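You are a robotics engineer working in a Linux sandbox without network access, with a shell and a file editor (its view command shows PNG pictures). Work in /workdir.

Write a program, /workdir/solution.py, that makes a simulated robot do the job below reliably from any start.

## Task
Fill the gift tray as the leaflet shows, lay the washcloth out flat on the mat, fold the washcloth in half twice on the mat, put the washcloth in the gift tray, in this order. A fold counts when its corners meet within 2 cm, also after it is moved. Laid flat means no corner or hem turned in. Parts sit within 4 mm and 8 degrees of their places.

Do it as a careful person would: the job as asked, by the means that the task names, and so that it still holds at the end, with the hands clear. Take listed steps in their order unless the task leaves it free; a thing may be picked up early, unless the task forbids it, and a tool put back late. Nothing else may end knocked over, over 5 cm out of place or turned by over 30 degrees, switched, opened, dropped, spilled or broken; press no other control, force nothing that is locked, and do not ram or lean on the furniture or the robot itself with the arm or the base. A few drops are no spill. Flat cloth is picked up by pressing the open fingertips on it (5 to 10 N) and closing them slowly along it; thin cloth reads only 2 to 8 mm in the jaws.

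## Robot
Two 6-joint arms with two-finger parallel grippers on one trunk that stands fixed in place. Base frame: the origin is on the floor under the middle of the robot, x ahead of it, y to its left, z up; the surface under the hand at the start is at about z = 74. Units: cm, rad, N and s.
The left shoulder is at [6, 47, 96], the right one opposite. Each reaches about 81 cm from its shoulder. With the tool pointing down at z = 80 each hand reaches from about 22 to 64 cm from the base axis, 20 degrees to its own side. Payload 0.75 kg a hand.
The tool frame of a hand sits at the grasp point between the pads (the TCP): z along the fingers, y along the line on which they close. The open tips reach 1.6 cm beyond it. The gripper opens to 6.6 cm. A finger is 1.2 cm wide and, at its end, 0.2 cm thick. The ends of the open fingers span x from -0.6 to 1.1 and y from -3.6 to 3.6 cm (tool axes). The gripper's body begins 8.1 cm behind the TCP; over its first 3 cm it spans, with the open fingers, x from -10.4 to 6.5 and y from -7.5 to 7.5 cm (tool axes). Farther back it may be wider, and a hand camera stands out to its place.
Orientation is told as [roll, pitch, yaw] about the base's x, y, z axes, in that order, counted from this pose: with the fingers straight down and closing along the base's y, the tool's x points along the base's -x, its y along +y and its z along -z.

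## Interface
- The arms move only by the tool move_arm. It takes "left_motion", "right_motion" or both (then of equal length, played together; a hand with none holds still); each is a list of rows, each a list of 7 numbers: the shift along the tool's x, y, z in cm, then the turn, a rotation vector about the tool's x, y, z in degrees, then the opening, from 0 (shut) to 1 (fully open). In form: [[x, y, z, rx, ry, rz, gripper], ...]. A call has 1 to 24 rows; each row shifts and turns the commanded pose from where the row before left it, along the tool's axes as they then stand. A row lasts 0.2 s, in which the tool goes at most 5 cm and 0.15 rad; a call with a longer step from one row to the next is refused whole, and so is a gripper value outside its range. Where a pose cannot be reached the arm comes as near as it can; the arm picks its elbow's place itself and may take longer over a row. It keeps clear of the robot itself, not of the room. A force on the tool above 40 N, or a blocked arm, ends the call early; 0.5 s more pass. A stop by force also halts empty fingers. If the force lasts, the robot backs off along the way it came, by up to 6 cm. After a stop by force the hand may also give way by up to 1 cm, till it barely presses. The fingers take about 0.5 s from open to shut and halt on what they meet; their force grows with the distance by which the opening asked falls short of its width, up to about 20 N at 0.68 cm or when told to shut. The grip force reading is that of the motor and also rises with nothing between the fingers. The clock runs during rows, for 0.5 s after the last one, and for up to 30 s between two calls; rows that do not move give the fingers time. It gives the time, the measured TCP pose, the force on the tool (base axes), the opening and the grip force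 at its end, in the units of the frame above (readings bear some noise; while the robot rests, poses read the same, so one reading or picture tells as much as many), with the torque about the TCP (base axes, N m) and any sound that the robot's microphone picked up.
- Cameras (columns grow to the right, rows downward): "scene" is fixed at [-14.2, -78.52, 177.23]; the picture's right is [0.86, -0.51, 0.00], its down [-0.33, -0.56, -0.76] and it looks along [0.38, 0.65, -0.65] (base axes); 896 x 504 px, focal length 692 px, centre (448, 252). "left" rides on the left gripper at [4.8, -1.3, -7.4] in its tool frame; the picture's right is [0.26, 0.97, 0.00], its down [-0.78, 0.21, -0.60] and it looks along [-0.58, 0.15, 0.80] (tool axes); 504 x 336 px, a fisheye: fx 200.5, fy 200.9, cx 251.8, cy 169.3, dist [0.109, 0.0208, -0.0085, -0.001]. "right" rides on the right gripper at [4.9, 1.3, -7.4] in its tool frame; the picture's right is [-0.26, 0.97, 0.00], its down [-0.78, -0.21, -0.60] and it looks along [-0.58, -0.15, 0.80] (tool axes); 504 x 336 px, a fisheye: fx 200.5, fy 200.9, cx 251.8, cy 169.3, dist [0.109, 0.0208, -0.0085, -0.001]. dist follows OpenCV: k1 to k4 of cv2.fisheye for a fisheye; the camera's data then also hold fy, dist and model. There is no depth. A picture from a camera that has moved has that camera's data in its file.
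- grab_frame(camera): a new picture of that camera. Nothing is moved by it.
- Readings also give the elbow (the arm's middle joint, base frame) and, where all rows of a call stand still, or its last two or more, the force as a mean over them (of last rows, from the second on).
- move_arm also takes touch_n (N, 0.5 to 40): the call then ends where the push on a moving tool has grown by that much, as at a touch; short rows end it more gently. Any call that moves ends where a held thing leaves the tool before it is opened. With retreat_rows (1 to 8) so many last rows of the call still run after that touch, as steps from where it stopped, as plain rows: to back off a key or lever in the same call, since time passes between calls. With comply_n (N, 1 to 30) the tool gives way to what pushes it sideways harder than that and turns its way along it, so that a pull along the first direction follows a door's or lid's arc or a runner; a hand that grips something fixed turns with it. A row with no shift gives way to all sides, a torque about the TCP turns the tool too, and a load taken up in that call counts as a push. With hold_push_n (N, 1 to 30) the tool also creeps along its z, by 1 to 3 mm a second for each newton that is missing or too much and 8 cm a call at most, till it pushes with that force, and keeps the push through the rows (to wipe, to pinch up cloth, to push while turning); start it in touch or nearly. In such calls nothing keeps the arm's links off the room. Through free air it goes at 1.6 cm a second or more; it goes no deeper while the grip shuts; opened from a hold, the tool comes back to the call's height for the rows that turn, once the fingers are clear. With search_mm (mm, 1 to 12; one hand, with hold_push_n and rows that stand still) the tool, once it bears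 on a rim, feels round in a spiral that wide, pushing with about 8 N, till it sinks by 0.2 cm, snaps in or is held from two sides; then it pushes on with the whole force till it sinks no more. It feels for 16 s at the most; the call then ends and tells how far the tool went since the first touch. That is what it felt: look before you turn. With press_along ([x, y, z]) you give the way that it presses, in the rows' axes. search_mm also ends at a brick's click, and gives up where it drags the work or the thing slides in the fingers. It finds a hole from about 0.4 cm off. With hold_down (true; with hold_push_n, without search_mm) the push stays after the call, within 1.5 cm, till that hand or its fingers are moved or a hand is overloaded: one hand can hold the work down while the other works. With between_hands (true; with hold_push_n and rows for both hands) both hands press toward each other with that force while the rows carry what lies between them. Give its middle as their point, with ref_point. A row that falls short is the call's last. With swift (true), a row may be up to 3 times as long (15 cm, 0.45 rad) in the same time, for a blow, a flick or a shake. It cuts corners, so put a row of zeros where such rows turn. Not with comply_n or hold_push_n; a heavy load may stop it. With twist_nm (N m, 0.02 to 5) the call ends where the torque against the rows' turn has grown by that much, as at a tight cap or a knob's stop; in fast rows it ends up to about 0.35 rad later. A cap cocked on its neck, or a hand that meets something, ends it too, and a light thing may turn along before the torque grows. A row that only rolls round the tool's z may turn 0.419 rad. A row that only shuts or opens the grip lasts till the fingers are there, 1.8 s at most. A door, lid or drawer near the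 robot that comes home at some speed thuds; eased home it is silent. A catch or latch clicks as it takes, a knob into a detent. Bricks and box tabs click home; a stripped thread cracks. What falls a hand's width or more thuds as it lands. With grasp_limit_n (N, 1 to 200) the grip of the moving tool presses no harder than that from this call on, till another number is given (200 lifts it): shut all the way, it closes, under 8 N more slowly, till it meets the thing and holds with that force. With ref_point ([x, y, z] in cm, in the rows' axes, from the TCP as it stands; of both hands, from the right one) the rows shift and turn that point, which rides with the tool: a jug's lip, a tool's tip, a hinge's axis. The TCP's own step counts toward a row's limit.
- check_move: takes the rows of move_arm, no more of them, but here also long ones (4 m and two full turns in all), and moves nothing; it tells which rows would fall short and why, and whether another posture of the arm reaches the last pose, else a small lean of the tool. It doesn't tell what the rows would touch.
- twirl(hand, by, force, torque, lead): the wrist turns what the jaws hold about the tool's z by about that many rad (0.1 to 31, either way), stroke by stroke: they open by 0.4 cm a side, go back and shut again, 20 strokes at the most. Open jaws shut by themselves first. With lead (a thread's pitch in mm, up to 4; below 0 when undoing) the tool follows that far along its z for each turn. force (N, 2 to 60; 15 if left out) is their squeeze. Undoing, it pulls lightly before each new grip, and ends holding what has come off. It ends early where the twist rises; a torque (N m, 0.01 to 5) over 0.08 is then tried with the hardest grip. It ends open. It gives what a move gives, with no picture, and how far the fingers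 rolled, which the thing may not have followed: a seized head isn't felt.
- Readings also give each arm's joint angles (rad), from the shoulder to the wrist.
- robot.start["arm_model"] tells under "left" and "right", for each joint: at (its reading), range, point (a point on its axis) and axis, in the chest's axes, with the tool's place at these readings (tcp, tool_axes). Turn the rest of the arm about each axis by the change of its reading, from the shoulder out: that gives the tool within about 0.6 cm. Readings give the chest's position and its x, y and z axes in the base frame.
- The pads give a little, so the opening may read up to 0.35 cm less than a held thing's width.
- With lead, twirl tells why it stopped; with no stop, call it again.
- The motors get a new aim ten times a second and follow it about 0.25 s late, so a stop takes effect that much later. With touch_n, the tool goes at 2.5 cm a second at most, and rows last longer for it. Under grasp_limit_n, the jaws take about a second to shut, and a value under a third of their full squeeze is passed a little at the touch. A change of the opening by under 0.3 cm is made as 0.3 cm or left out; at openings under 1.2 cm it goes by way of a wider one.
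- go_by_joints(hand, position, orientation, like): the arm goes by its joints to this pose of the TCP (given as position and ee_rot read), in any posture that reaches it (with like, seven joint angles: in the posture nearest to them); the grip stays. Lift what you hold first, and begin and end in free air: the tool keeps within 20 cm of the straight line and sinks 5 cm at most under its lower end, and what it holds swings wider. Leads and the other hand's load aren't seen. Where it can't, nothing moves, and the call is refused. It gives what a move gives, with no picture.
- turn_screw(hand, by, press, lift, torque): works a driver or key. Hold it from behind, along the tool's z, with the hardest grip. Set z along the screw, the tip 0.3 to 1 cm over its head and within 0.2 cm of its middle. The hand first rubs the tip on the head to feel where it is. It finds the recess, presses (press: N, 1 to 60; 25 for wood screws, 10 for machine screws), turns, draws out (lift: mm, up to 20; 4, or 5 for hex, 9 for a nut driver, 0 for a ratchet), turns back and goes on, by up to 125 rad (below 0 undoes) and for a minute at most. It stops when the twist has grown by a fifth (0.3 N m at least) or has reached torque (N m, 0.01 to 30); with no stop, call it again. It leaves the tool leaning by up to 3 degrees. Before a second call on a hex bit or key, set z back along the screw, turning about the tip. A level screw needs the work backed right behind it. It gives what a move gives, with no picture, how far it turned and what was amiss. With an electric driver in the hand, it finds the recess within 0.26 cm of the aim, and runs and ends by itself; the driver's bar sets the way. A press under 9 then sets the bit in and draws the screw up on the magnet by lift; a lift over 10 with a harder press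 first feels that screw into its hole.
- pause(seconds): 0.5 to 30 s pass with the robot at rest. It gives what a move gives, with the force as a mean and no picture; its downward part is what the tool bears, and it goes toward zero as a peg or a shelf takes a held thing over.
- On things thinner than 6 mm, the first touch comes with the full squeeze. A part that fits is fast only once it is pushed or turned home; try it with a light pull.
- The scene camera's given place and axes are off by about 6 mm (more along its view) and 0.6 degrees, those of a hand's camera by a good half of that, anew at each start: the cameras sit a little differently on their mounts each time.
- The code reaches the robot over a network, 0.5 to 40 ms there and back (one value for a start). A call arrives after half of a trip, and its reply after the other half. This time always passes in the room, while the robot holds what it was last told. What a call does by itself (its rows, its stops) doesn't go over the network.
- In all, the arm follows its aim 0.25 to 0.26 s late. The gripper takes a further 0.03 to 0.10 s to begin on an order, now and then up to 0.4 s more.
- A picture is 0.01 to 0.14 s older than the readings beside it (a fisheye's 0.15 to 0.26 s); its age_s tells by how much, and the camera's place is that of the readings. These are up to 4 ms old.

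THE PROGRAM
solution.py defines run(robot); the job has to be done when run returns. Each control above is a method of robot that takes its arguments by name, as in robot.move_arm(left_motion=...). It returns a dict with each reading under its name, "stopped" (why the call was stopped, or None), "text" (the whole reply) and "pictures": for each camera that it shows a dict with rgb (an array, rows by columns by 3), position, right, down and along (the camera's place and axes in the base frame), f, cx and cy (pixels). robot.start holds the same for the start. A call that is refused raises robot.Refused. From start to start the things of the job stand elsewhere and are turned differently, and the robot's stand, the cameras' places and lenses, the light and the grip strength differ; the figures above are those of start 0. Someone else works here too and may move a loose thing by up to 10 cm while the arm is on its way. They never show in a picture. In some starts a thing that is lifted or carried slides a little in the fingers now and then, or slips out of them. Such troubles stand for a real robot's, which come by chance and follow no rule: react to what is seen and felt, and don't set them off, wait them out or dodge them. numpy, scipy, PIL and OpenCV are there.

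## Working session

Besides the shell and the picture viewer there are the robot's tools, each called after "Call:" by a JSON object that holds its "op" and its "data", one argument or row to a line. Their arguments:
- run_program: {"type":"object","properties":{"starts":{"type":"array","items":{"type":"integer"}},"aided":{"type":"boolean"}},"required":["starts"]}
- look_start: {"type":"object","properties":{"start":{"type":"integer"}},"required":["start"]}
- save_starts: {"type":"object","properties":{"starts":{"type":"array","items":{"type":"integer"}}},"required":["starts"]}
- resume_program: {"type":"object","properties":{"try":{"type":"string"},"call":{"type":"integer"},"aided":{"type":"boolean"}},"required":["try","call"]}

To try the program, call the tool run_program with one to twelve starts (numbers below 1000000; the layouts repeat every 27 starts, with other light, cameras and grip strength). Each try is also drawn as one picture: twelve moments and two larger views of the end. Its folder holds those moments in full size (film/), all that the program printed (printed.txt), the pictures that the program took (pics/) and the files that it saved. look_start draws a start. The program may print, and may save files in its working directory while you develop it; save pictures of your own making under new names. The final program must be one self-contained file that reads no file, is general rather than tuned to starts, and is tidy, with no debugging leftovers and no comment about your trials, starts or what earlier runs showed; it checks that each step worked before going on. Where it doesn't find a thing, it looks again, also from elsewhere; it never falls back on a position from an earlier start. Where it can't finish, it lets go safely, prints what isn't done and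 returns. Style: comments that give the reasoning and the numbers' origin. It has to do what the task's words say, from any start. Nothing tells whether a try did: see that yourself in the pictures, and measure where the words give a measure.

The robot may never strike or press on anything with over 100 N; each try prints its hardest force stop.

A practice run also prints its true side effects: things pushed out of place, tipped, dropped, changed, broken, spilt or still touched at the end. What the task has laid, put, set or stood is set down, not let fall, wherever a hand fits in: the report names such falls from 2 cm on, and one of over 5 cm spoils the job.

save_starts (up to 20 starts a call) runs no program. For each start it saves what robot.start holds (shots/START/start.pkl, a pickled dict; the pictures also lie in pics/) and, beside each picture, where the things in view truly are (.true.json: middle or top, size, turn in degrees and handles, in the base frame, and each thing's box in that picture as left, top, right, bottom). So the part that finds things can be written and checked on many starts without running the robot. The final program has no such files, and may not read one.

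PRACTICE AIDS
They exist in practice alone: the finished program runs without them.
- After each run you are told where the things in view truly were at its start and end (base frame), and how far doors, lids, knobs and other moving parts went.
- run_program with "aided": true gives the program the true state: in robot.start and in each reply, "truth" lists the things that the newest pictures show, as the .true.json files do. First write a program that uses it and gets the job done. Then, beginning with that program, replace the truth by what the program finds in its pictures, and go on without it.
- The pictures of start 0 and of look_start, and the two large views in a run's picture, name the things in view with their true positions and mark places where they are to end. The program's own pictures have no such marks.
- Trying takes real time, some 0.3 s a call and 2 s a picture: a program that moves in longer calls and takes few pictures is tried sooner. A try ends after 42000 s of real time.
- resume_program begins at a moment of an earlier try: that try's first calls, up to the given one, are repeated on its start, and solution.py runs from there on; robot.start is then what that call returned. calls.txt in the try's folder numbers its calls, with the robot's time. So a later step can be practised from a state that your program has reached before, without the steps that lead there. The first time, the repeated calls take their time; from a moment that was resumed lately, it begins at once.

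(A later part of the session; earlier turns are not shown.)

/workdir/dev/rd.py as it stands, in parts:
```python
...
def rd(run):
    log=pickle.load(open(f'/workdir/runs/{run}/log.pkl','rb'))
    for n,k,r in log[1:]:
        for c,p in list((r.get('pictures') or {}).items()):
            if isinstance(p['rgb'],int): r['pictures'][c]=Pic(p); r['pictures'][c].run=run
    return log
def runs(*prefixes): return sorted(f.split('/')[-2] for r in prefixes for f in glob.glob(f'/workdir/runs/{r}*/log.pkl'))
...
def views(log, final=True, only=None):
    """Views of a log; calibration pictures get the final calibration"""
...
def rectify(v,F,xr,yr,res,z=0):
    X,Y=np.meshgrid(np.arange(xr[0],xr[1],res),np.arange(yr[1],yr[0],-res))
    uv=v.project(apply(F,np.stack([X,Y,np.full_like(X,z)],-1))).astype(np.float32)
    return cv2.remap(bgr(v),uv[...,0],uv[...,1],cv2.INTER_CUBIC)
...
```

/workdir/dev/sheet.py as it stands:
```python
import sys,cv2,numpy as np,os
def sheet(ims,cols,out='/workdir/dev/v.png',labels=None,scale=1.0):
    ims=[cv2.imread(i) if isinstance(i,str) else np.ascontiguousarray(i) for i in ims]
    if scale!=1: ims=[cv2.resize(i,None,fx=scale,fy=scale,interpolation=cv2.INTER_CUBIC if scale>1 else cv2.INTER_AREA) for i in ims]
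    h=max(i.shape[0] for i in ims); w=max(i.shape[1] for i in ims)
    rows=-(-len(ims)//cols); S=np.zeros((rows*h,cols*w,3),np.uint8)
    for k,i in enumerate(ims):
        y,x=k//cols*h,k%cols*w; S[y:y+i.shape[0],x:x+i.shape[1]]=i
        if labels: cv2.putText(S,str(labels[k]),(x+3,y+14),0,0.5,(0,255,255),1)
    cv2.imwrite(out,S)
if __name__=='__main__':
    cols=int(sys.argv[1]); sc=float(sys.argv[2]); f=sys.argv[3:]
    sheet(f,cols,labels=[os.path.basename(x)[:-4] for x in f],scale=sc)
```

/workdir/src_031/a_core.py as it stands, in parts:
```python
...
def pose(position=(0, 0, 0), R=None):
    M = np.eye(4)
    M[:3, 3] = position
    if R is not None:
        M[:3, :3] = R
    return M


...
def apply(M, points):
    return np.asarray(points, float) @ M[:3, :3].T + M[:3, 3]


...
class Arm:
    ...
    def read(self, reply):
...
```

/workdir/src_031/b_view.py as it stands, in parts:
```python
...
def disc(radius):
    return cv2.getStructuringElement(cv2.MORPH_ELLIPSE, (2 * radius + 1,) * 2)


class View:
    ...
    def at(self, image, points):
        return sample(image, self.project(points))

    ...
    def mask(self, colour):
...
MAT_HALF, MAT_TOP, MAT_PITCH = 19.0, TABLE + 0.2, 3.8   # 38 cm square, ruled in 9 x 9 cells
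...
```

```bash
cd /workdir; cat src/a_core.py
```

```text
import contextlib
import copy
import itertools

import cv2
import numpy as np
from scipy.ndimage import gaussian_filter1d, minimum_filter1d
from scipy.optimize import least_squares
from scipy.spatial.distance import cdist

TABLE = 74.0      # height of the table top; all heights are calibrated to it
TIP = 1.6         # the fingertips reach this far beyond the TCP
TIPS = np.array([0.4, 0.0, TIP])   # the middle between their ends, in the tool frame
FULL_OPEN = 6.6   # widest opening of the jaws
AHEAD, UP = np.array([1.0, 0.0, 0.0]), np.array([0.0, 0.0, 1.0])
DOWN_AXES = np.diag([-1.0, 1.0, -1.0])   # tool axes at roll = pitch = yaw = 0


class Trouble(Exception):
    """A step did not work; the text says which."""


class Lost(Trouble):
    """A move, a grasp or a placing failed in a way that is worth another try."""


# A picture that shows nothing of use leaves a fit without points; that is worth another try too.
MISHAPS = (Lost, ValueError, IndexError, cv2.error)


# ---------------------------------------------------------------------------
# Poses (4 x 4 matrices, cm; angles named yaw or tilt are in degrees)
# ---------------------------------------------------------------------------

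def rot(vector):
    return cv2.Rodrigues(np.array(vector, float))[0]


def rotvec(R):
    axis = np.array([R[2, 1] - R[1, 2], R[0, 2] - R[2, 0], R[1, 0] - R[0, 1]]) / 2
    sin, cos = np.linalg.norm(axis), (np.trace(R) - 1) / 2
    if cos < -0.9:
        return cv2.Rodrigues(np.ascontiguousarray(R))[0].ravel()
    return axis * (np.arctan2(sin, cos) / sin if sin > 1e-12 else 1.0)


def pose(position=(0, 0, 0), R=None):
    M = np.eye(4)
    M[:3, 3] = position
    if R is not None:
        M[:3, :3] = R
    return M


def spin(yaw):
    return rot(UP * np.radians(yaw))


def upright(x, y, z, yaw):
    return pose((x, y, z), spin(yaw))


def yaw_of(M):
    return bearing(M[:2, 0])


def bearing(v):
    return np.degrees(np.arctan2(v[1], v[0]))


def heading(yaw):
    return spin(yaw)[:, 0]


def wrap(angle, period=360.0):
    return (angle + period / 2) % period - period / 2


def unit(v):
    return v / np.maximum(np.linalg.norm(v, axis=-1, keepdims=True), 1e-9)


def norm(v):
    return np.linalg.norm(v, axis=-1)


def inv(M):
    return pose(-M[:3, :3].T @ M[:3, 3], M[:3, :3].T)


def apply(M, points):
    return np.asarray(points, float) @ M[:3, :3].T + M[:3, 3]


def from_six(v):
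    return pose(v[:3], rot(v[3:]))


def to_six(M):
    return np.r_[M[:3, 3], rotvec(M[:3, :3])]


def shifted(M, by):
    return pose(M[:3, 3] + by, M[:3, :3])


def raised(M, height):
    return shifted(M, UP * height)


def orthonormal(R):
    u, _, vt = np.linalg.svd(R)
    return u @ vt


def camera_pose(picture):
    axes = np.c_[picture["right"], picture["down"], picture["along"]]
    return pose(picture["position"], orthonormal(axes))


# ---------------------------------------------------------------------------
# Arms
# ---------------------------------------------------------------------------

JOINTS = [0, 1, 3, 4, 5, 6]   # the third of the seven readings is a dummy
HAND_LENGTH = 20.0            # wrist centre to TCP, from the arm model
WRIST_REACH = 59.3            # upper arm 30.6 + forearm 30, less a bend of the elbow
ELBOW_LIMIT = 2.47            # the arm silently stays short of bends over about 2.53 rad
# A joint rests off its aim (rad): it sags, and friction stops it short. The sag and a part of the
# friction grow with the lever on which the hand hangs from it. Fitted to the readings of free moves.
JOINT_FRICTION = np.array([5.5, 0, 3, 2, 1.8, 5]) / 1000
SAG_PER_CM, FRICTION_PER_CM = np.array([[0, 13, 10.5, 25, 21, 0], [0, 8.2, 5, 0, 0, 0]]) / 30000
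# The robot keeps these corners of the hand (fingers, rail, camera, back; tool
# axes) off its base plate. They and the limits come from check_move's answers.
HAND_CORNERS = np.array([[x, side * y, z] for side in (1, -1) for x, y, z in (
    (1.5, 3.6, 1.6), (2.2, 4.9, -1.0), (-1.6, 4.9, -1.0), (3.3, 7.4, -4.2), (-3.4, 7.4, -4.2), (6.6, 1.5, -6.4),
    (-9.8, 2.0, -9.5))])
PLATE_FRONT, PLATE_TOP = 18.7, 84.5


class Arm:
    """Kinematics and state of one arm.

    The readings come from the motors and are off by constant joint offsets.
    `nominal` maps joints to the pose that the robot reports and is commanded
    in; `true` maps them to where the hand really is, once calibrated.
    """

    def __init__(self, name, start):
        model = start["arm_model"][name]
        chest = np.array(start["chest position"])
        self.name = name
        self.side = 1 if name == "left" else -1
        self.rest = np.array(model["at"])[JOINTS]
        self.range = np.array(model["range"])[JOINTS]
        self.points = np.array(model["point"])[JOINTS] + chest
        self.axes = unit(np.array(model["axis"])[JOINTS])
        self.home = pose(model["tcp"] + chest, orthonormal(np.array(model["tool_axes"]).T))
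        self.shoulder = self.points[1]
        self.errors = np.zeros(18)   # joint offsets, camera mount, arm base
        self.opening, self.view = 1.0, None
        self.read(start)
        self.lose_aim()
        self.mounts = [to_six(inv(self.nominal(self.q)) @ camera_pose(start["pictures"][name]))]

    def read(self, reply):
        roll, pitch, yaw = reply[self.name + "_ee_rot"]
        R = rot([0, 0, yaw]) @ rot([0, pitch, 0]) @ rot([roll, 0, 0]) @ DOWN_AXES
        # The pose is told to 0.1 mm, the joints only to 1 mrad: refine them.
        joints = np.array(reply[self.name + "_joint angles"])[JOINTS]
        self.q = self.invert(pose(reply[self.name + "_position"], R), joints)
        self.force = np.array(reply[self.name + "_contact_force"])
        self.width = reply[self.name + "_gripper_width"]
        self.squeeze = reply[self.name + "_gripper_force"]

    def chain(self, q):
        """Tool pose and its Jacobian by the product of the joints' turns."""
        M, axes, points = np.eye(4), [], []
        for axis, point, angle in zip(self.axes, self.points, q - self.rest):
            axes.append(M[:3, :3] @ axis)
            points.append(apply(M, point))
            R = rot(axis * angle)
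            M = M @ pose(point - R @ point, R)
        M = M @ self.home
        return M, np.vstack([np.cross(axes, M[:3, 3] - np.array(points)).T, np.array(axes).T])

    def nominal(self, q):
        return self.chain(q)[0]

    def invert(self, target, q):
        """Damped Newton steps from q to the joints of a nominal pose."""
        scale = np.r_[1, 1, 1, [HAND_LENGTH] * 3]
        for _ in range(40):
            M, J = self.chain(q)
            miss = scale * np.r_[target[:3, 3] - M[:3, 3], rotvec(target[:3, :3] @ M[:3, :3].T)]
            if np.abs(miss).max() < 1e-3:
                break
            J = J * scale[:, None]
            step = np.linalg.solve(J.T @ J + 0.05 * np.eye(6), J.T @ miss)
            q = q + step / max(1.0, np.abs(step).max() / 0.4)
        return q

    def base(self, errors):
        return pose(self.shoulder) @ from_six(errors[12:]) @ pose(-self.shoulder)

    def true(self, q, errors=None):
        errors = self.errors if errors is None else errors
        return self.base(errors) @ self.nominal(q + errors[:6])

    def mount(self, errors=None):
        """True pose of the camera in the tool frame."""
        errors = self.errors if errors is None else errors
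        return from_six(errors[6:12]) @ self.told_mount()

    def told_mount(self):
        return from_six(np.mean(self.mounts, axis=0))

    @property
    def tool(self):
        return self.true(self.q)

    pose = tool

    def solve(self, target, reach=WRIST_REACH):
        """Joints (elbow up, wrist unflipped) for a true pose, or None."""
        target = inv(self.base(self.errors)) @ target
        wrist = target[:3, 3] - HAND_LENGTH * target[:3, 2] - self.shoulder
        if norm(wrist) > reach:
            return None
        azimuth = np.radians(bearing(wrist))
        q = np.array([azimuth * self.axes[0, 2], 0.3, 1.4, 0.0, 1.2, 0.0])
        sideways = self.nominal(q)[:3, :2].T @ target[:3, 0]
        q[5] = np.arctan2(sideways[1], sideways[0]) * np.sign(self.axes[5] @ self.home[:3, 2])
        q = self.invert(target, q)
        if norm(to_six(inv(self.nominal(q)) @ target)) > 0.02:
            return None
        q = q - self.errors[:6]
        q[5] = wrap(q[5], 2 * np.pi)
        inside = (q > self.range[:, 0] + 0.05) & (q < self.range[:, 1] - 0.05)
        # A nearly straight wrist would make the forearm spin: keep it bent.
        return q if inside.all() and q[4] > 0.15 and abs(q[3]) < 1.4 else None

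    def meets_plate(self, M):
        x, y, z = apply(M, HAND_CORNERS).T
        # The arms' own feet stand on the plate and are taller.
        wall = np.where(np.abs(np.abs(y) - abs(self.shoulder[1])) < 12, PLATE_TOP + 6, PLATE_TOP)
        return ((x < PLATE_FRONT) & (z < wall)).any()

    def can(self, *poses):
        """Whether the arm reaches all these poses with some room to spare."""
        for M in poses:
            q = None if self.meets_plate(M) else self.solve(M, WRIST_REACH - 0.5)
            if q is None or q[2] > ELBOW_LIMIT:
                return False
        return True

    def azimuth(self, point):
        return bearing(np.asarray(point)[:2] - self.shoulder[:2])

    def hand(self, point, yaw, tilt=0.0, lean=None, held=(0, 0, 0)):
        """Tool pose with its point `held` at a place: fingers down and the camera
        looking along yaw, then tilted so that the fingers point toward the
        direction lean (away from the shoulder, if none is given)."""
        lean = self.azimuth(point) if lean is None else lean
        R = rot(np.radians(tilt) * heading(lean - 90)) @ spin(yaw) @ DOWN_AXES
        return pose(np.array(point) - R @ held, R)

    def leaning(self, M, held=(0, 0, 0)):
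        """A pose, tilted about a point of the tool as far as the arm needs to reach it."""
        point = apply(M, held)
        for tilt in np.radians(np.arange(0, 70, 2)):
            R = rot(tilt * heading(self.azimuth(point) - 90)) @ M[:3, :3]
            if norm(point - R @ held - HAND_LENGTH * R[:, 2] - self.shoulder) < WRIST_REACH - 1.5:
                break
        return pose(point - R @ held, R)

    def reaching(self, point, yaw, tilt=0.0, held=(0, 0, 0)):
        return self.leaning(self.hand(point, yaw, tilt, None, held), held)

    def viewing(self, point, distance, yaw, tilt=0.0, ahead=8.0):
        """A pose from which the camera sees a point so many degrees ahead of the
        fingers' direction. The fingers leave -8 to 18 degrees free."""
        for more in range(int(tilt), 75, 3):
            M = self.hand(point, yaw, more)
            sight = rot([0, -np.radians(ahead), 0])[:, 2]
            M[:3, 3] = point - M[:3, :3] @ (distance * sight + self.mount()[:3, 3])
            if self.can(M):
                return M
        return None

    def lag(self, q, ways):
        """How far from their aim the joints rest at q, after sliding up (1) or down (-1) their range."""
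        M, J = self.chain(q)
        levers = np.cross(J[3:].T, M[:3, 2] * HAND_LENGTH / 2)[:, 2] - J[2]
        return SAG_PER_CM * levers - ways * (JOINT_FRICTION + FRICTION_PER_CM * np.abs(levers))

    def lose_aim(self):
        """Rows count from the robot's aim, which is unknown at first and after a
        stop or a push. The next long free move shows it again."""
        self.aim, self.lost_aim = self.q - self.lag(self.q, 0), True

    def aim_for(self, q, q_from):
        """The aim that friction turns into the joints q, coming from q_from."""
        return q - np.where(np.abs(q - q_from) > 0.002, self.lag(q, np.sign(q - q_from)), self.q - self.aim)

    def learn(self, turned):
        """After a free move, the joints that slid show where the aim is. Each move scatters
        by 0.005 rad, so while the aim is about known, it is corrected by a quarter only."""
        slid = np.abs(turned) > 0.008
        surplus = (self.q - self.aim - self.lag(self.q, np.sign(turned))) * slid
        lost = self.lost_aim or np.abs(surplus).max() > 0.04
        self.aim, self.lost_aim = self.aim + surplus * (1.0 if lost else 0.25), lost and slid.sum() < 5


def eased(count):
    """Shares of a path after each of so many rows, slower at both ends."""
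    middle = np.arange(count) + 0.5
    steps = np.minimum(1.0, np.minimum(middle, count - middle) / 1.5)
    return np.cumsum(steps) / steps.sum()


class Body:
    """Both arms: motion, grip and pictures."""

    def __init__(self, robot):
        self.robot = robot
        self.left, self.right = self.arms = [Arm(name, robot.start) for name in ("left", "right")]
        self.moved, self.time = False, robot.start["time"]
        self.table_colour = {}

    def call(self, control, **arguments):
        try:
            reply = getattr(self.robot, control)(**arguments)
        except self.robot.Refused as refusal:
            raise Trouble(f"{control} was refused: {refusal}") from None
        for arm in self.arms:
            arm.read(reply)
        self.moved, self.time = control != "pause", reply["time"]
        return reply

    def pause(self, seconds=0.5):
        self.call("pause", seconds=seconds)

    @staticmethod
    def line(arm, start, end, count):
        """Rows for a straight way of the TCP. The orientation follows the
        joints, so that the wrist turns the way that its range allows."""
        first, last = arm.nominal(start), arm.nominal(end)
        rows, before = [], first
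        for share in eased(count):
            M = arm.nominal(start + share * (end - start))
            M[:3, 3] = first[:3, 3] + share * (last[:3, 3] - first[:3, 3])
            rows.append(to_six(inv(before) @ M))
            before = M
        return np.array(rows)

    def play(self, aims, speed=20.0, openings=None, **options):
        """Runs the arms together through their lists of aims; False if stopped."""
        rows = {arm: [] for arm in aims}
        for leg in range(len(next(iter(aims.values())))):
            for count in itertools.count(1):
                lines = [self.line(arm, ([arm.aim] + way)[leg], way[leg], count) for arm, way in aims.items()]
                steps = np.vstack(lines)
                # A row lasts 0.2 s and may turn by 0.15 rad.
                if norm(steps[:, :3]).max() <= speed * 0.2 and norm(steps[:, 3:]).max() <= 0.145:
                    break
            for arm, steps in zip(aims, lines):
                rows[arm].extend(steps)
        for arm, way in aims.items():
            if openings and arm in openings:
                arm.opening = float(np.clip(openings[arm] / FULL_OPEN, 0, 1))
            rows[arm] = [[*map(float, row[:3]), *map(float, np.degrees(row[3:])), arm.opening]
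                         for row in rows[arm]]
            arm.aim = way[-1]
        for first in range(0, len(rows[arm]), 24):
            motions = {arm.name + "_motion": rows[arm][first:first + 24] for arm in aims}
            reply = self.call("move_arm", **motions, **options)
            if reply["stopped"] or "out of reach" in reply["text"]:
                for arm in aims:
                    arm.lose_aim()
                return False
        return True

    def move_both(self, paths, speed=20.0, openings=None, free=True, **options):
        """Moves hands through lists of true poses; False if stopped on the way.
        `free` says that nothing but a light load acts on the hands at the end."""
        aims, last_start = {}, {}
        for arm, path in paths.items():
            joints = [arm.solve(M, WRIST_REACH + 0.7) for M in path]
            if any(q is None for q in joints):
                raise Lost(f"the {arm.name} hand cannot reach {path[-1][:3, 3].round()}")
            aims[arm] = [arm.aim_for(q, before) for q, before in zip(joints, [arm.q] + joints)]
            last_start[arm] = ([arm.q] + joints)[-2]
        arrived = self.play(aims, speed, openings, **options)
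        if arrived and free:
            for arm in paths:
                arm.learn(arm.q - last_start[arm])
        return arrived

    def move(self, arm, *path, speed=20.0, opening=None, **options):
        return self.move_both({arm: path}, speed, None if opening is None else {arm: opening}, **options)

    def creep(self, arm, target, point=(0, 0, 0), within=0.12, tries=3):
        """Corrects a pose in free air till a point of the tool is where the target
        has it. Every move scatters by about 1 mm, so less is a matter of luck."""
        def miss():
            return norm((apply(arm.tool, point) - apply(target, point)) * (1, 1, 0.5))

        for _ in range(tries):
            if miss() < within:
                break
            self.move(arm, target, speed=5.0)
        return miss()

    def push(self, arm, force, rows, opening=None, **options):
        """Presses straight down with a force for so many rows; then, if an
        opening is given, the jaws go to it while the push lasts."""
        motion = [[0.0] * 6 + [arm.opening]] * rows
        if opening is not None:
            arm.opening = opening / FULL_OPEN
            motion += [[0.0] * 6 + [arm.opening]] * 2
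        reply = self.call("move_arm", **{arm.name + "_motion": motion}, hold_push_n=force,
                          press_along=(-arm.tool[2, :3]).tolist(), **options)
        arm.lose_aim()
        return reply

    def grip(self, arms, opening, limit=200):
        """Sets the jaws of one or two hands; the second row lets them settle."""
        arms = arms if isinstance(arms, (list, tuple)) else [arms]
        for arm in arms:
            arm.opening = float(np.clip(opening / FULL_OPEN, 0, 1))
        motions = {arm.name + "_motion": [[0.0] * 6 + [arm.opening]] * 2 for arm in arms}
        self.call("move_arm", **motions, grasp_limit_n=limit)

    def look(self, arm):
        """A picture from a hand, with the calibrated pose of its camera."""
        if self.moved:
            self.pause()   # pictures are 0.26 s old, and the arm trails by as much
        picture = self.robot.grab_frame(camera=arm.name)["pictures"][arm.name]
        told = camera_pose(picture)
        if len(arm.mounts) < 6:
            arm.mounts.append(to_six(inv(arm.nominal(arm.q)) @ told))
        arm.q = arm.invert(told @ inv(arm.told_mount()), arm.q)
        view = View(picture, arm.tool @ arm.mount(), arm)
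        if arm.name not in self.table_colour:
            self.table_colour[arm.name] = view.find_table_colour()
        view.balance(self.table_colour[arm.name])
        arm.view = view
        return view
```

```bash
cd /workdir; cat > dev/t_out.py <<'EOF'
"""Logged outlines in the tray over the pictures they came from: t_out.py RUN:n ..."""
exec(open('/workdir/dev/rd.py').read())
ims=[];lab=[]
for a in sys.argv[1:]:
    run,n0=a.split(':'); run=runs('031_start'+run)[0] if len(run)==3 else run; log=rd(run)
    k=[k for n,k,r in log if n=='note' and k['tag']=='outline' and k['n']<=int(n0)][-1]
    V=views(log,only=set(range(k['first']+1,k['n']+1))); c=k['truth'][0].mean(0); c=k['points'].mean(0)
    for v in V[:3]:
        F=pose((c[0],c[1],MAT_TOP+0.25)); res=0.1
        im=rectify(v,F,(-20,20),(-20,20),res)
        X,Y=np.meshgrid(np.arange(-20,20,res),np.arange(20,-20,-res)); g=apply(F,np.stack([X,Y,0*X],-1))
        m=np.uint8(v.at(v.mask('cloth'),g)>0.5); im[(m>0)&(cv2.erode(m,disc(1))==0)]=(255,255,255)
        for p in k['points']: cv2.circle(im,(int((p[0]-c[0]+20)/res),int((20-p[1]+c[1])/res)),1,(0,0,255),-1)
        for p in k['truth'][0]: cv2.circle(im,(int((p[0]-c[0]+20)/res),int((20-p[1]+c[1])/res)),3,(0,255,0),-1)
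        ims.append(im); lab.append(f'{a} eye {(v.eye-c).round()}')
    while len(ims)%3: ims.append(ims[0]*0); lab.append('')
sheet(ims,3,labels=lab,scale=1.0)
EOF
python3 dev/t_out.py 464:503 464:841 483:760 460:962
```

```text
(no output)
```

View /workdir/dev/v.png

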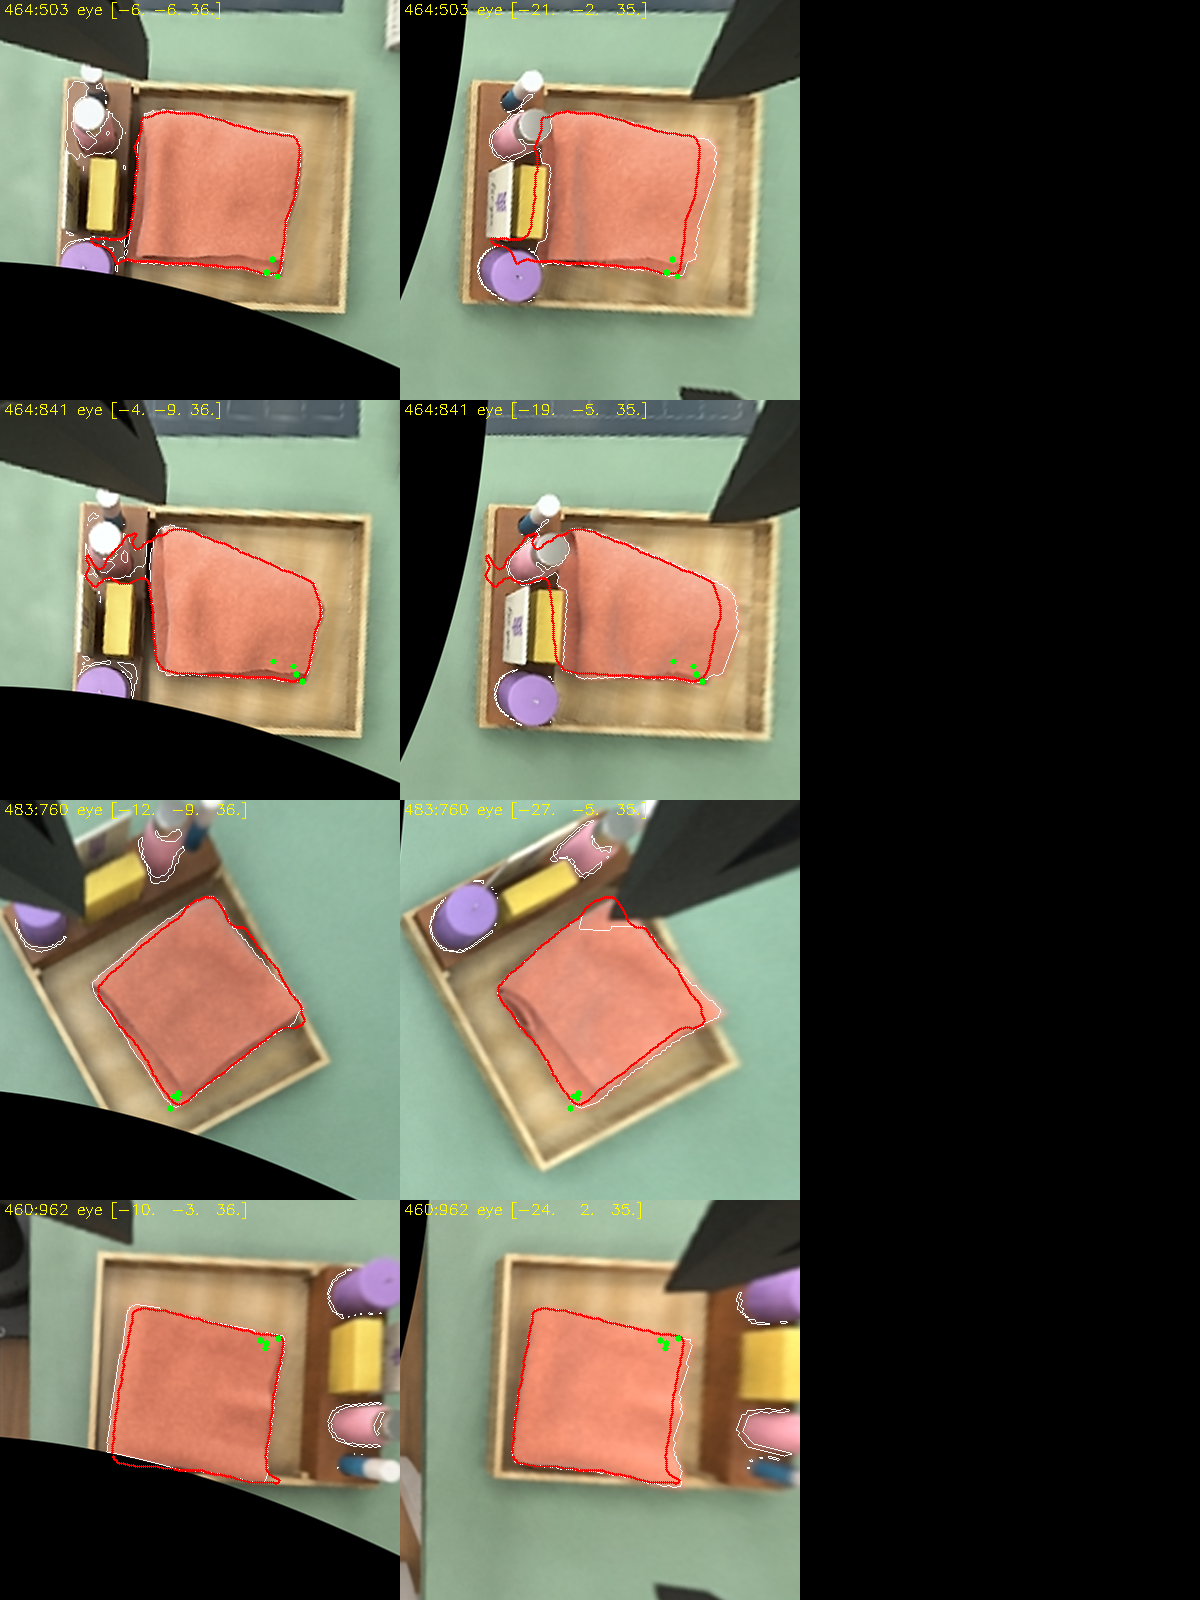

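```bash
cd /workdir; cat dev/t_g6.py | head -30; python3 dev/t_g6.py 031 | cut -c1-200; cat dev/t_j.py; python3 dev/t_j.py 031 | cut -c1-200
```

```text
"""Fold errors with vision: what was seen against the truth."""
import sys; sys.path.insert(0,'/workdir/dev')
from rd import *
def f(v): return '('+','.join(f'{x:5.2f}' for x in v)+')'
def gap(C): return cdist(C[:,:2],C[:,:2]).max()
for run in runs(*[a for a in sys.argv[1:] if a[0]!='-']):
    log=rd(run); S={}
    for n,k,r in log:
        if n!='note' or k['tag']!='state': continue
        nm=k['name']; S[nm]=k
        if nm=='lifted' and 'hem' in S and 'hl' not in S: S['hl']=k
        if nm=='hem': S.pop('hl',None)
        if nm=='hreleased':
            o=k['order']; C=k['C'][o]; way=unit(level(C[1]-C[0])); out=np.cross(way,UP); out*=-np.sign(out[0]); A=np.c_[way,out,UP]
            h=S['hlook']; e=[(h['seen'][i]-h['C'][o][i])@A for i in(0,1)]; h0=S['hem']; e0=[(h0['seen'][i]-h0['C'][o][j])@A for i,j in((0,3),(1,2))]
            print(run[-3:],f"t{k['time']:.0f} F1 hem err",f(e0[0][:2]),f(e0[1][:2]),'w',S['hl']['ws'],'look err',f(e[0][:2]),f(e[1][:2]),'x',C[:2,0].round(1),'a',f(((C[3]-C[0])@A)[:2]),'b',f(((C[2]-C[1])@A)[:2]),'h',f(C[:,2]-74.2))
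        if nm=='released':
            b=S['before']; o=b['order']; way,out=b['d'],-b['h']; A=np.c_[way,out,UP]; C=b['C'][o]; a=(C[3]-C[0])@A; bb=(C[2]-C[1])@A
            es=(b['start']-(C[0]+C[3])/2)@A; g=S['goal']; eg=(g['goal']-g['C'][o][1:3].mean(0))@A
            C=k['C'][o]; P=(C-np.r_[(C[1,:2]+C[2,:2])/2,74.2])@A; lower=P[2]-P[1]; upper=P[3]-P[0]; mid=(P[3]+P[0])/2
            mv=(C[1:3].mean(0)-g['C'][o][1:3].mean(0))@A; tp=((C[0]+C[3])/2-S['down']['tip'])@A; pr=(S['pressed']['tip']-(b['C'][o][0]+b['C'][o][3])/2)@A
            print('       F2 start err',f(es[:2]),'goal err',f(eg[:2]),'pinch',f(pr[:2]),f"w{S['lifted']['w']:.2f} l{S['down']['lean']}",'far moved',f(mv[:2]),'top-tip',f(tp[:2]),'mid',f(mid[:2]),'up',f(upper[:2]),f'{gap(C):.2f}')
460 t497 F1 hem err (-0.03, 0.11) ( 0.20, 0.23) w [0.24, 0.27] look err (-0.27, 0.14) ( 0.01, 0.41) x [26.5 28.1] a ( 0.47, 0.72) b ( 0.61,-0.17) h ( 0.30, 0.40, 1.20, 1.30)
       F2 start err ( 0.03,-0.35) goal err ( 0.12,-0.19) pinch ( 1.15,-7.46) w0.54 l4 far moved (-0.00, 0.05) top-tip ( 4.10, 7.31) mid ( 1.18, 0.32) up ( 1.07, 0.56) 2.04
460 t926 F1 hem err (-0.10, 0.23) ( 0.25, 0.06) w [0.24, 0.27] look err (-0.29, 0.04) ( 0.19, 0.30) x [26.8 28.1] a ( 0.38, 0.51) b ( 0.31,-0.29) h ( 0.30, 0.30, 0.80, 1.00)
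       F2 start err ( 0.04,-0.13) goal err (-0.05,-0.12) pinch ( 1.15,-7.41) w0.81 l4 far moved ( 0.05, 0.00) top-tip ( 4.06, 6.93) mid ( 1.05, 0.10) up ( 1.28, 0.46) 1.90
460 t1280 F1 hem err (-0.08, 0.12) (-0.01, 0.30) w [0.24, 0.27] look err (-0.40, 0.14) ( 0.17, 0.54) x [27.3 29.3] a ( 0.94, 1.06) b ( 0.41,-0.17) h ( 0.30, 0.90, 1.30, 1.50)
       F2 start err ( 0.03,-0.04) goal err ( 0.19,-0.14) pinch ( 1.08,-7.26) w0.57 l6 far moved ( 0.10, 0.06) top-tip ( 3.95, 6.99) mid ( 1.00, 0.02) up ( 0.95, 0.77) 1.80
461 t616 F1 hem err (-0.22, 0.23) ( 0.15, 0.01) w [0.23, 0.26] look err (-0.32, 3.01) ( 0.33, 0.13) x [31.8 26.6] a ( 0.62, 3.85) b ( 0.36,-0.27) h ( 0.30, 0.30, 1.70, 2.30)
461 t812 F1 hem err (-0.43, 0.15) ( 0.25, 0.02) w [0.26, 0.26] look err (-0.04, 1.57) ( 0.29, 2.95) x [28.8 30.8] a ( 0.89, 1.47) b ( 0.59, 1.55) h ( 0.30, 0.30, 1.70, 3.30)
461 t1138 F1 hem err (-0.42, 0.13) ( 0.01, 0.09) w [0.26, 0.29] look err (-0.05, 0.25) ( 2.30, 1.87) x [27.2 27. ] a ( 1.01, 1.80) b ( 1.10,-0.80) h ( 0.30, 0.30, 0.40, 1.10)
       F2 start err ( 0.21, 0.27) goal err ( 0.41,-0.24) pinch ( 1.36,-6.96) w1.01 l10 far moved ( 0.45,-0.03) top-tip ( 2.41, 6.94) mid (-0.69,-0.19) up (-0.62, 2.17) 2.26
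464 t539 F1 hem err ( 0.01, 0.22) (-0.01, 0.27) w [0.29, 0.26] look err (-0.12, 0.06) (-0.02, 0.22) x [28.5 27.3] a ( 0.20, 0.09) b ( 0.49,-0.12) h ( 0.30, 0.30, 1.20, 1.00)
       F2 start err ( 0.23,-0.04) goal err (-0.02,-0.25) pinch ( 1.34,-7.24) w0.70 l8 far moved ( 0.10, 0.05) top-tip ( 3.00, 7.90) mid (-0.29, 0.51) up ( 1.32, 1.28) 1.84
464 t846 F1 hem err (-0.04, 0.20) ( 0.03, 0.08) w [0.29, 0.26] look err (-0.16, 0.17) ( 0.08, 0.17) x [29.9 28.5] a ( 2.75, 0.85) b (-0.01,-0.20) h ( 0.30, 0.30, 1.30, 0.80)
464 t1187 F1 hem err (-0.01, 0.11) ( 0.06, 0.22) w [0.29, 0.26] look err ( 0.03, 0.06) ( 0.15, 0.41) x [31.8 27.2] a ( 1.61, 1.76) b ( 0.86,-0.95) h ( 0.30, 0.30, 1.70, 1.20)
       F2 start err ( 0.14, 0.18) goal err (-0.14, 0.09) pinch ( 1.43,-7.23) w0.67 l10 far moved ( 0.02, 0.15) top-tip ( 4.30, 6.87) mid ( 1.09,-0.18) up ( 0.88, 1.51) 1.94
467 t519 F1 hem err (-0.11, 0.22) ( 0.28, 0.13) w [0.26, 0.28] look err (-0.23, 0.20) (-0.07, 0.30) x [26.3 27.7] a ( 0.66, 0.93) b ( 0.31,-0.19) h ( 0.30, 0.40, 1.20, 1.10)
       F2 start err (-0.00,-0.36) goal err ( 0.04,-0.19) pinch ( 1.19,-7.64) w1.16 l0 far moved ( 0.05, 0.00) top-tip ( 2.96, 7.23) mid (-0.19,-0.11) up ( 1.26, 0.68) 1.43
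467 t735 F1 hem err (-0.01, 0.10) ( 0.03, 0.21) w [0.25, 0.28] look err (-0.28, 0.17) ( 0.14, 0.41) x [25.9 28.6] a ( 0.61, 0.96) b ( 0.44,-0.36) h ( 0.60, 0.30, 1.00, 1.80)
       F2 start err ( 0.20,-0.32) goal err ( 0.00,-0.09) pinch ( 1.32,-7.70) w1.08 l0 far moved ( 0.04, 0.10) top-tip ( 3.24, 7.29) mid (-0.10, 0.04) up ( 1.55, 0.56) 1.65
467 t1071 F1 hem err (-0.20, 0.00) ( 0.01,-0.00) w [0.28, 0.6] look err (-0.27, 0.12) ( 0.13, 0.25) x [27.  27.6] a ( 0.78, 0.92) b ( 0.30,-0.09) h ( 0.30, 0.30, 1.00, 0.50)
       F2 start err ( 0.10, 0.00) goal err ( 0.07,-0.18) pinch ( 1.28,-7.21) w0.64 l0 far moved ( 0.00, 0.00) top-tip ( 3.61, 6.79) mid ( 0.52,-0.43) up ( 1.08, 0.64) 1.25
469 t603 F1 hem err (-0.18, 0.22) ( 0.00, 0.00) w [0.25, 0.27] look err ( 0.05, 0.40) (-0.06, 0.41) x [27.1 31.4] a ( 0.62, 0.60) b (-1.19,-0.18) h ( 0.30, 0.40, 0.80, 1.60)
       F2 start err ( 0.21, 0.03) goal err ( 0.44,-0.13) pinch ( 1.37,-7.15) w0.92 l6 far moved (-0.01, 0.05) top-tip ( 2.95, 7.04) mid ( 0.28,-0.16) up ( 1.30, 0.10) 1.51
469 t949 F1 hem err (-0.20, 0.09) (-0.01, 0.22) w [0.25, 0.23] look err (-0.12, 0.21) ( 0.00, 0.22) x [26.3 26.4] a ( 0.70, 0.70) b ( 0.60,-0.60) h ( 0.30, 0.30, 1.30, 1.60)
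       F2 start err (-0.08,-0.58) goal err (-0.03, 0.23) pinch ( 1.00,-7.70) w0.56 l0 far moved ( 0.00, 0.00) top-tip ( 3.40, 7.65) mid ( 0.28, 0.91) up ( 0.89, 0.32) 1.49
483 t677 F1 hem err (-0.20, 0.23) ( 0.07, 0.15) w [0.28, 0.25] look err (-0.02, 0.13) ( 0.12, 0.37) x [32.6 31.4] a ( 0.97, 1.66) b ( 0.98,-0.44) h ( 0.30, 1.00, 1.50, 0.90)
       F2 start err ( 0.08, 0.18) goal err ( 0.10,-0.09) pinch ( 1.32,-7.17) w0.70 l6 far moved ( 0.05, 0.15) top-tip ( 3.55, 6.86) mid ( 0.45,-0.45) up ( 0.70, 1.50) 1.66
483 t946 F1 hem err (-0.19, 0.04) ( 0.08, 0.23) w [0.28, 0.25] look err (-0.13, 0.14) ( 0.16, 0.14) x [34.6 32.8] a ( 0.47,-0.43) b ( 0.47,-0.43) h ( 0.90, 0.60, 1.00, 1.20)
       F2 start err ( 0.02, 0.08) goal err ( 0.10,-0.31) pinch ( 1.28,-7.33) w0.56 l8 far moved ( 0.00, 0.00) top-tip ( 3.10, 8.37) mid ( 0.18, 0.74) up ( 0.55, 1.28) 1.60
483 t1329 F1 hem err (-0.06, 0.12) ( 0.19, 0.21) w [0.25, 0.25] look err ( 0.07, 0.15) ( 0.13, 0.21) x [33.1 31.7] a ( 0.98, 1.45) b ( 0.38,-0.32) h ( 0.40, 0.30, 1.60, 1.70)
       F2 start err ( 0.06, 0.24) goal err ( 0.00,-0.18) pinch ( 1.17,-7.12) w0.62 l6 far moved ( 0.05, 0.05) top-tip ( 3.11, 6.73) mid (-0.16,-0.70) up ( 0.91, 1.19) 1.50
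"""Estimator: odds against the truth"""
import sys; sys.path.insert(0,'/workdir/dev')
from rd import *
def f(v): return '('+','.join(f'{x:4.1f}' for x in v)+')'
def gap(C): return cdist(C[:,:2],C[:,:2]).max()
for run in runs(*sys.argv[1:]):
    log=rd(run); I=None; fl=[]
    for n,k,r in log:
        if n!='note' or k['tag']!='state': continue
        if k['name']=='FLAT': print(run[-3:],'FLAT',k['open'],'h',(k['C'][:,2]-74.2).round(1), 'sides',np.sort(cdist(k['C'][:,:2],k['C'][:,:2])[np.triu_indices(4,1)])[:4].round(1))
        if k['name']=='inspect': I=k
        if k['name']=='judge' and max(k['stages'])>=2:
            C=k['C'][I['order']][[1,2,3,0]]; P=(C-I['point'])@I['axes']
            print('   ',run[-3:],f"t{k['time']:.0f}",k['stages'],f"odds {k['odds']:.2f} misfit {k['misfit']:.1f} gap {gap(C):.2f} n{len(I['sights'])}",*[f(p) for p in P])
460 FLAT 0.99 h [0.4 0.3 0.8 0.6] sides [29.1 29.3 29.5 29.5]
    460 t606 [1, 0, 2] odds 0.56 misfit 27.4 gap 2.04 n5 (-2.1,-0.6, 0.3) (-1.6,-0.8, 0.7) (-0.1,-0.1, 1.3) (-1.2,-0.7, 2.9)
    460 t680 [1, 0, 2, 3] odds 0.75 misfit 33.6 gap 2.09 n5 (-2.1,-0.9, 0.3) (-1.5,-1.4, 0.6) (-0.1,-0.1, 0.5) (-1.4,-0.2, 2.7)
460 FLAT 1.0 h [0.3 0.3 0.7 1.7] sides [28.6 28.8 29.2 29.5]
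    460 t1026 [1, 0, 2] odds 0.55 misfit 14.9 gap 1.90 n5 (-2.2,-0.3, 0.3) (-1.8,-0.5, 0.8) (-0.3,-0.1, 1.2) (-1.6,-0.5, 3.2)
    460 t1163 [1, 0, 2, 3] odds 0.68 misfit 26.5 gap 2.21 n5 (-2.4,-0.9, 0.3) (-2.2,-0.9, 0.8) (-0.3,-0.0, 0.6) (-1.4,-0.1, 1.9)
460 FLAT 1.0 h [0.3 0.3 1.5 0.3] sides [28.4 29.  29.3 29.7]
    460 t1381 [1, 0, 2] odds 0.74 misfit 15.7 gap 1.80 n5 (-2.1,-0.3, 0.4) (-1.5,-0.6, 0.7) (-0.4,-0.1, 1.5) (-1.3,-0.8, 3.2)
461 FLAT 0.97 h [0.3 1.  0.5 0.3] sides [28.4 29.1 29.2 29.5]
461 FLAT 0.98 h [1.7 0.3 0.6 1.1] sides [28.2 28.3 28.9 29.4]
461 FLAT 0.98 h [0.7 0.3 0.7 1.7] sides [28.5 28.5 28.8 29.3]
    461 t1248 [1, 0, 2] odds 0.43 misfit 51.8 gap 2.26 n4 (-1.4,-0.5, 0.3) (-0.2,-1.4, 0.5) (-1.8,-0.0, 1.6) (-1.2,-2.2, 2.8)
464 FLAT 1.0 h [0.8 0.3 0.6 0.7] sides [29.  29.1 29.3 29.8]
    464 t643 [1, 0, 2] odds 0.78 misfit 17.9 gap 1.84 n5 (-0.8,-1.1, 0.3) (-0.3,-1.2, 0.8) (-0.1,-0.1, 1.1) (-1.5,-1.3, 2.5)
464 FLAT 1.0 h [0.6 1.  0.3 0.3] sides [29.  29.2 29.6 29.6]
464 FLAT 1.0 h [0.3 0.8 1.1 0.6] sides [28.8 29.1 29.8 29.8]
    464 t1293 [1, 0, 2] odds 0.64 misfit 25.9 gap 1.94 n5 (-2.1,-0.2, 0.3) (-1.3,-1.0, 0.8) (-0.1, 0.0, 1.3) (-1.0,-1.5, 2.3)
467 FLAT 1.0 h [0.4 0.3 0.9 0.5] sides [29.1 29.3 29.4 29.5]
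    467 t619 [1, 0, 2] odds 0.81 misfit 32.5 gap 1.43 n5 (-1.0,-0.1, 0.3) (-0.7,-0.3, 0.9) (-0.4, 0.0, 2.0) (-1.6,-0.7, 2.8)
467 FLAT 1.0 h [0.3 1.3 0.4 0.4] sides [28.6 29.2 29.3 29.7]
    467 t835 [1, 0, 2] odds 0.76 misfit 45.0 gap 1.65 n5 (-1.1,-0.2, 0.3) (-0.7,-0.5, 0.8) (-0.2,-0.0, 1.3) (-1.8,-0.6, 2.4)
467 FLAT 1.0 h [0.5 0.3 1.2 0.7] sides [29.1 29.4 29.6 29.7]
    467 t1239 [1, 0, 2] odds 0.89 misfit 21.2 gap 1.25 n5 (-1.7,-0.1, 0.3) (-1.4,-0.2, 0.8) (-0.5,-0.3, 2.1) (-1.6,-0.9, 2.9)
469 FLAT 1.0 h [0.7 0.4 0.3 1.9] sides [28.7 28.9 29.5 29.7]
    469 t710 [1, 0, 2] odds 0.84 misfit 30.0 gap 1.51 n5 (-0.5,-0.0, 0.4) (-1.6,-0.3, 0.8) (-0.1,-0.3, 3.1) (-1.4,-0.4, 3.7)
    469 t789 [1, 0, 2, 3] odds 0.80 misfit 46.4 gap 1.68 n5 (-0.4,-0.6, 0.3) (-1.3,-0.2, 0.4) ( 0.1,-0.0, 2.3) (-1.5,-0.3, 3.3)
469 FLAT 1.0 h [0.3 0.3 1.3 0.8] sides [29.2 29.3 29.5 29.6]
    469 t1055 [1, 0, 2] odds 0.74 misfit 27.8 gap 1.49 n5 (-1.4,-0.9, 0.3) (-0.9,-1.6, 0.8) (-0.4,-0.2, 0.7) (-1.3,-0.5, 2.9)
    469 t1218 [1, 0, 2, 3] odds 0.87 misfit 35.9 gap 1.79 n5 (-1.4,-0.9, 0.3) (-1.3,-1.5, 0.8) (-0.1,-0.1, 0.7) (-1.5,-0.2, 2.5)
483 FLAT 1.0 h [1.  1.8 0.3 0.3] sides [28.5 28.7 29.4 29.7]
    483 t782 [1, 0, 2] odds 0.54 misfit 16.1 gap 1.66 n5 (-1.6,-0.1, 0.4) (-0.6,-0.5, 0.8) (-0.3,-0.0, 1.4) (-1.0,-1.5, 2.7)
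483 FLAT 0.99 h [0.5 0.5 0.5 0.3] sides [28.3 29.1 29.2 29.5]
    483 t1045 [1, 0, 2] odds 0.47 misfit 23.1 gap 1.60 n5 (-1.1,-1.2, 0.3) (-0.5,-1.7, 0.8) (-0.3,-0.1, 0.8) (-0.9,-1.3, 2.1)
483 FLAT 1.0 h [0.6 0.7 0.7 1.1] sides [29.  29.4 29.5 29.6]
    483 t1426 [1, 0, 2] odds 0.92 misfit 15.6 gap 1.50 n5 (-0.9, 0.0, 0.3) (-0.5,-0.2, 1.1) (-0.4,-0.2, 1.7) (-1.3,-1.4, 2.5)
```

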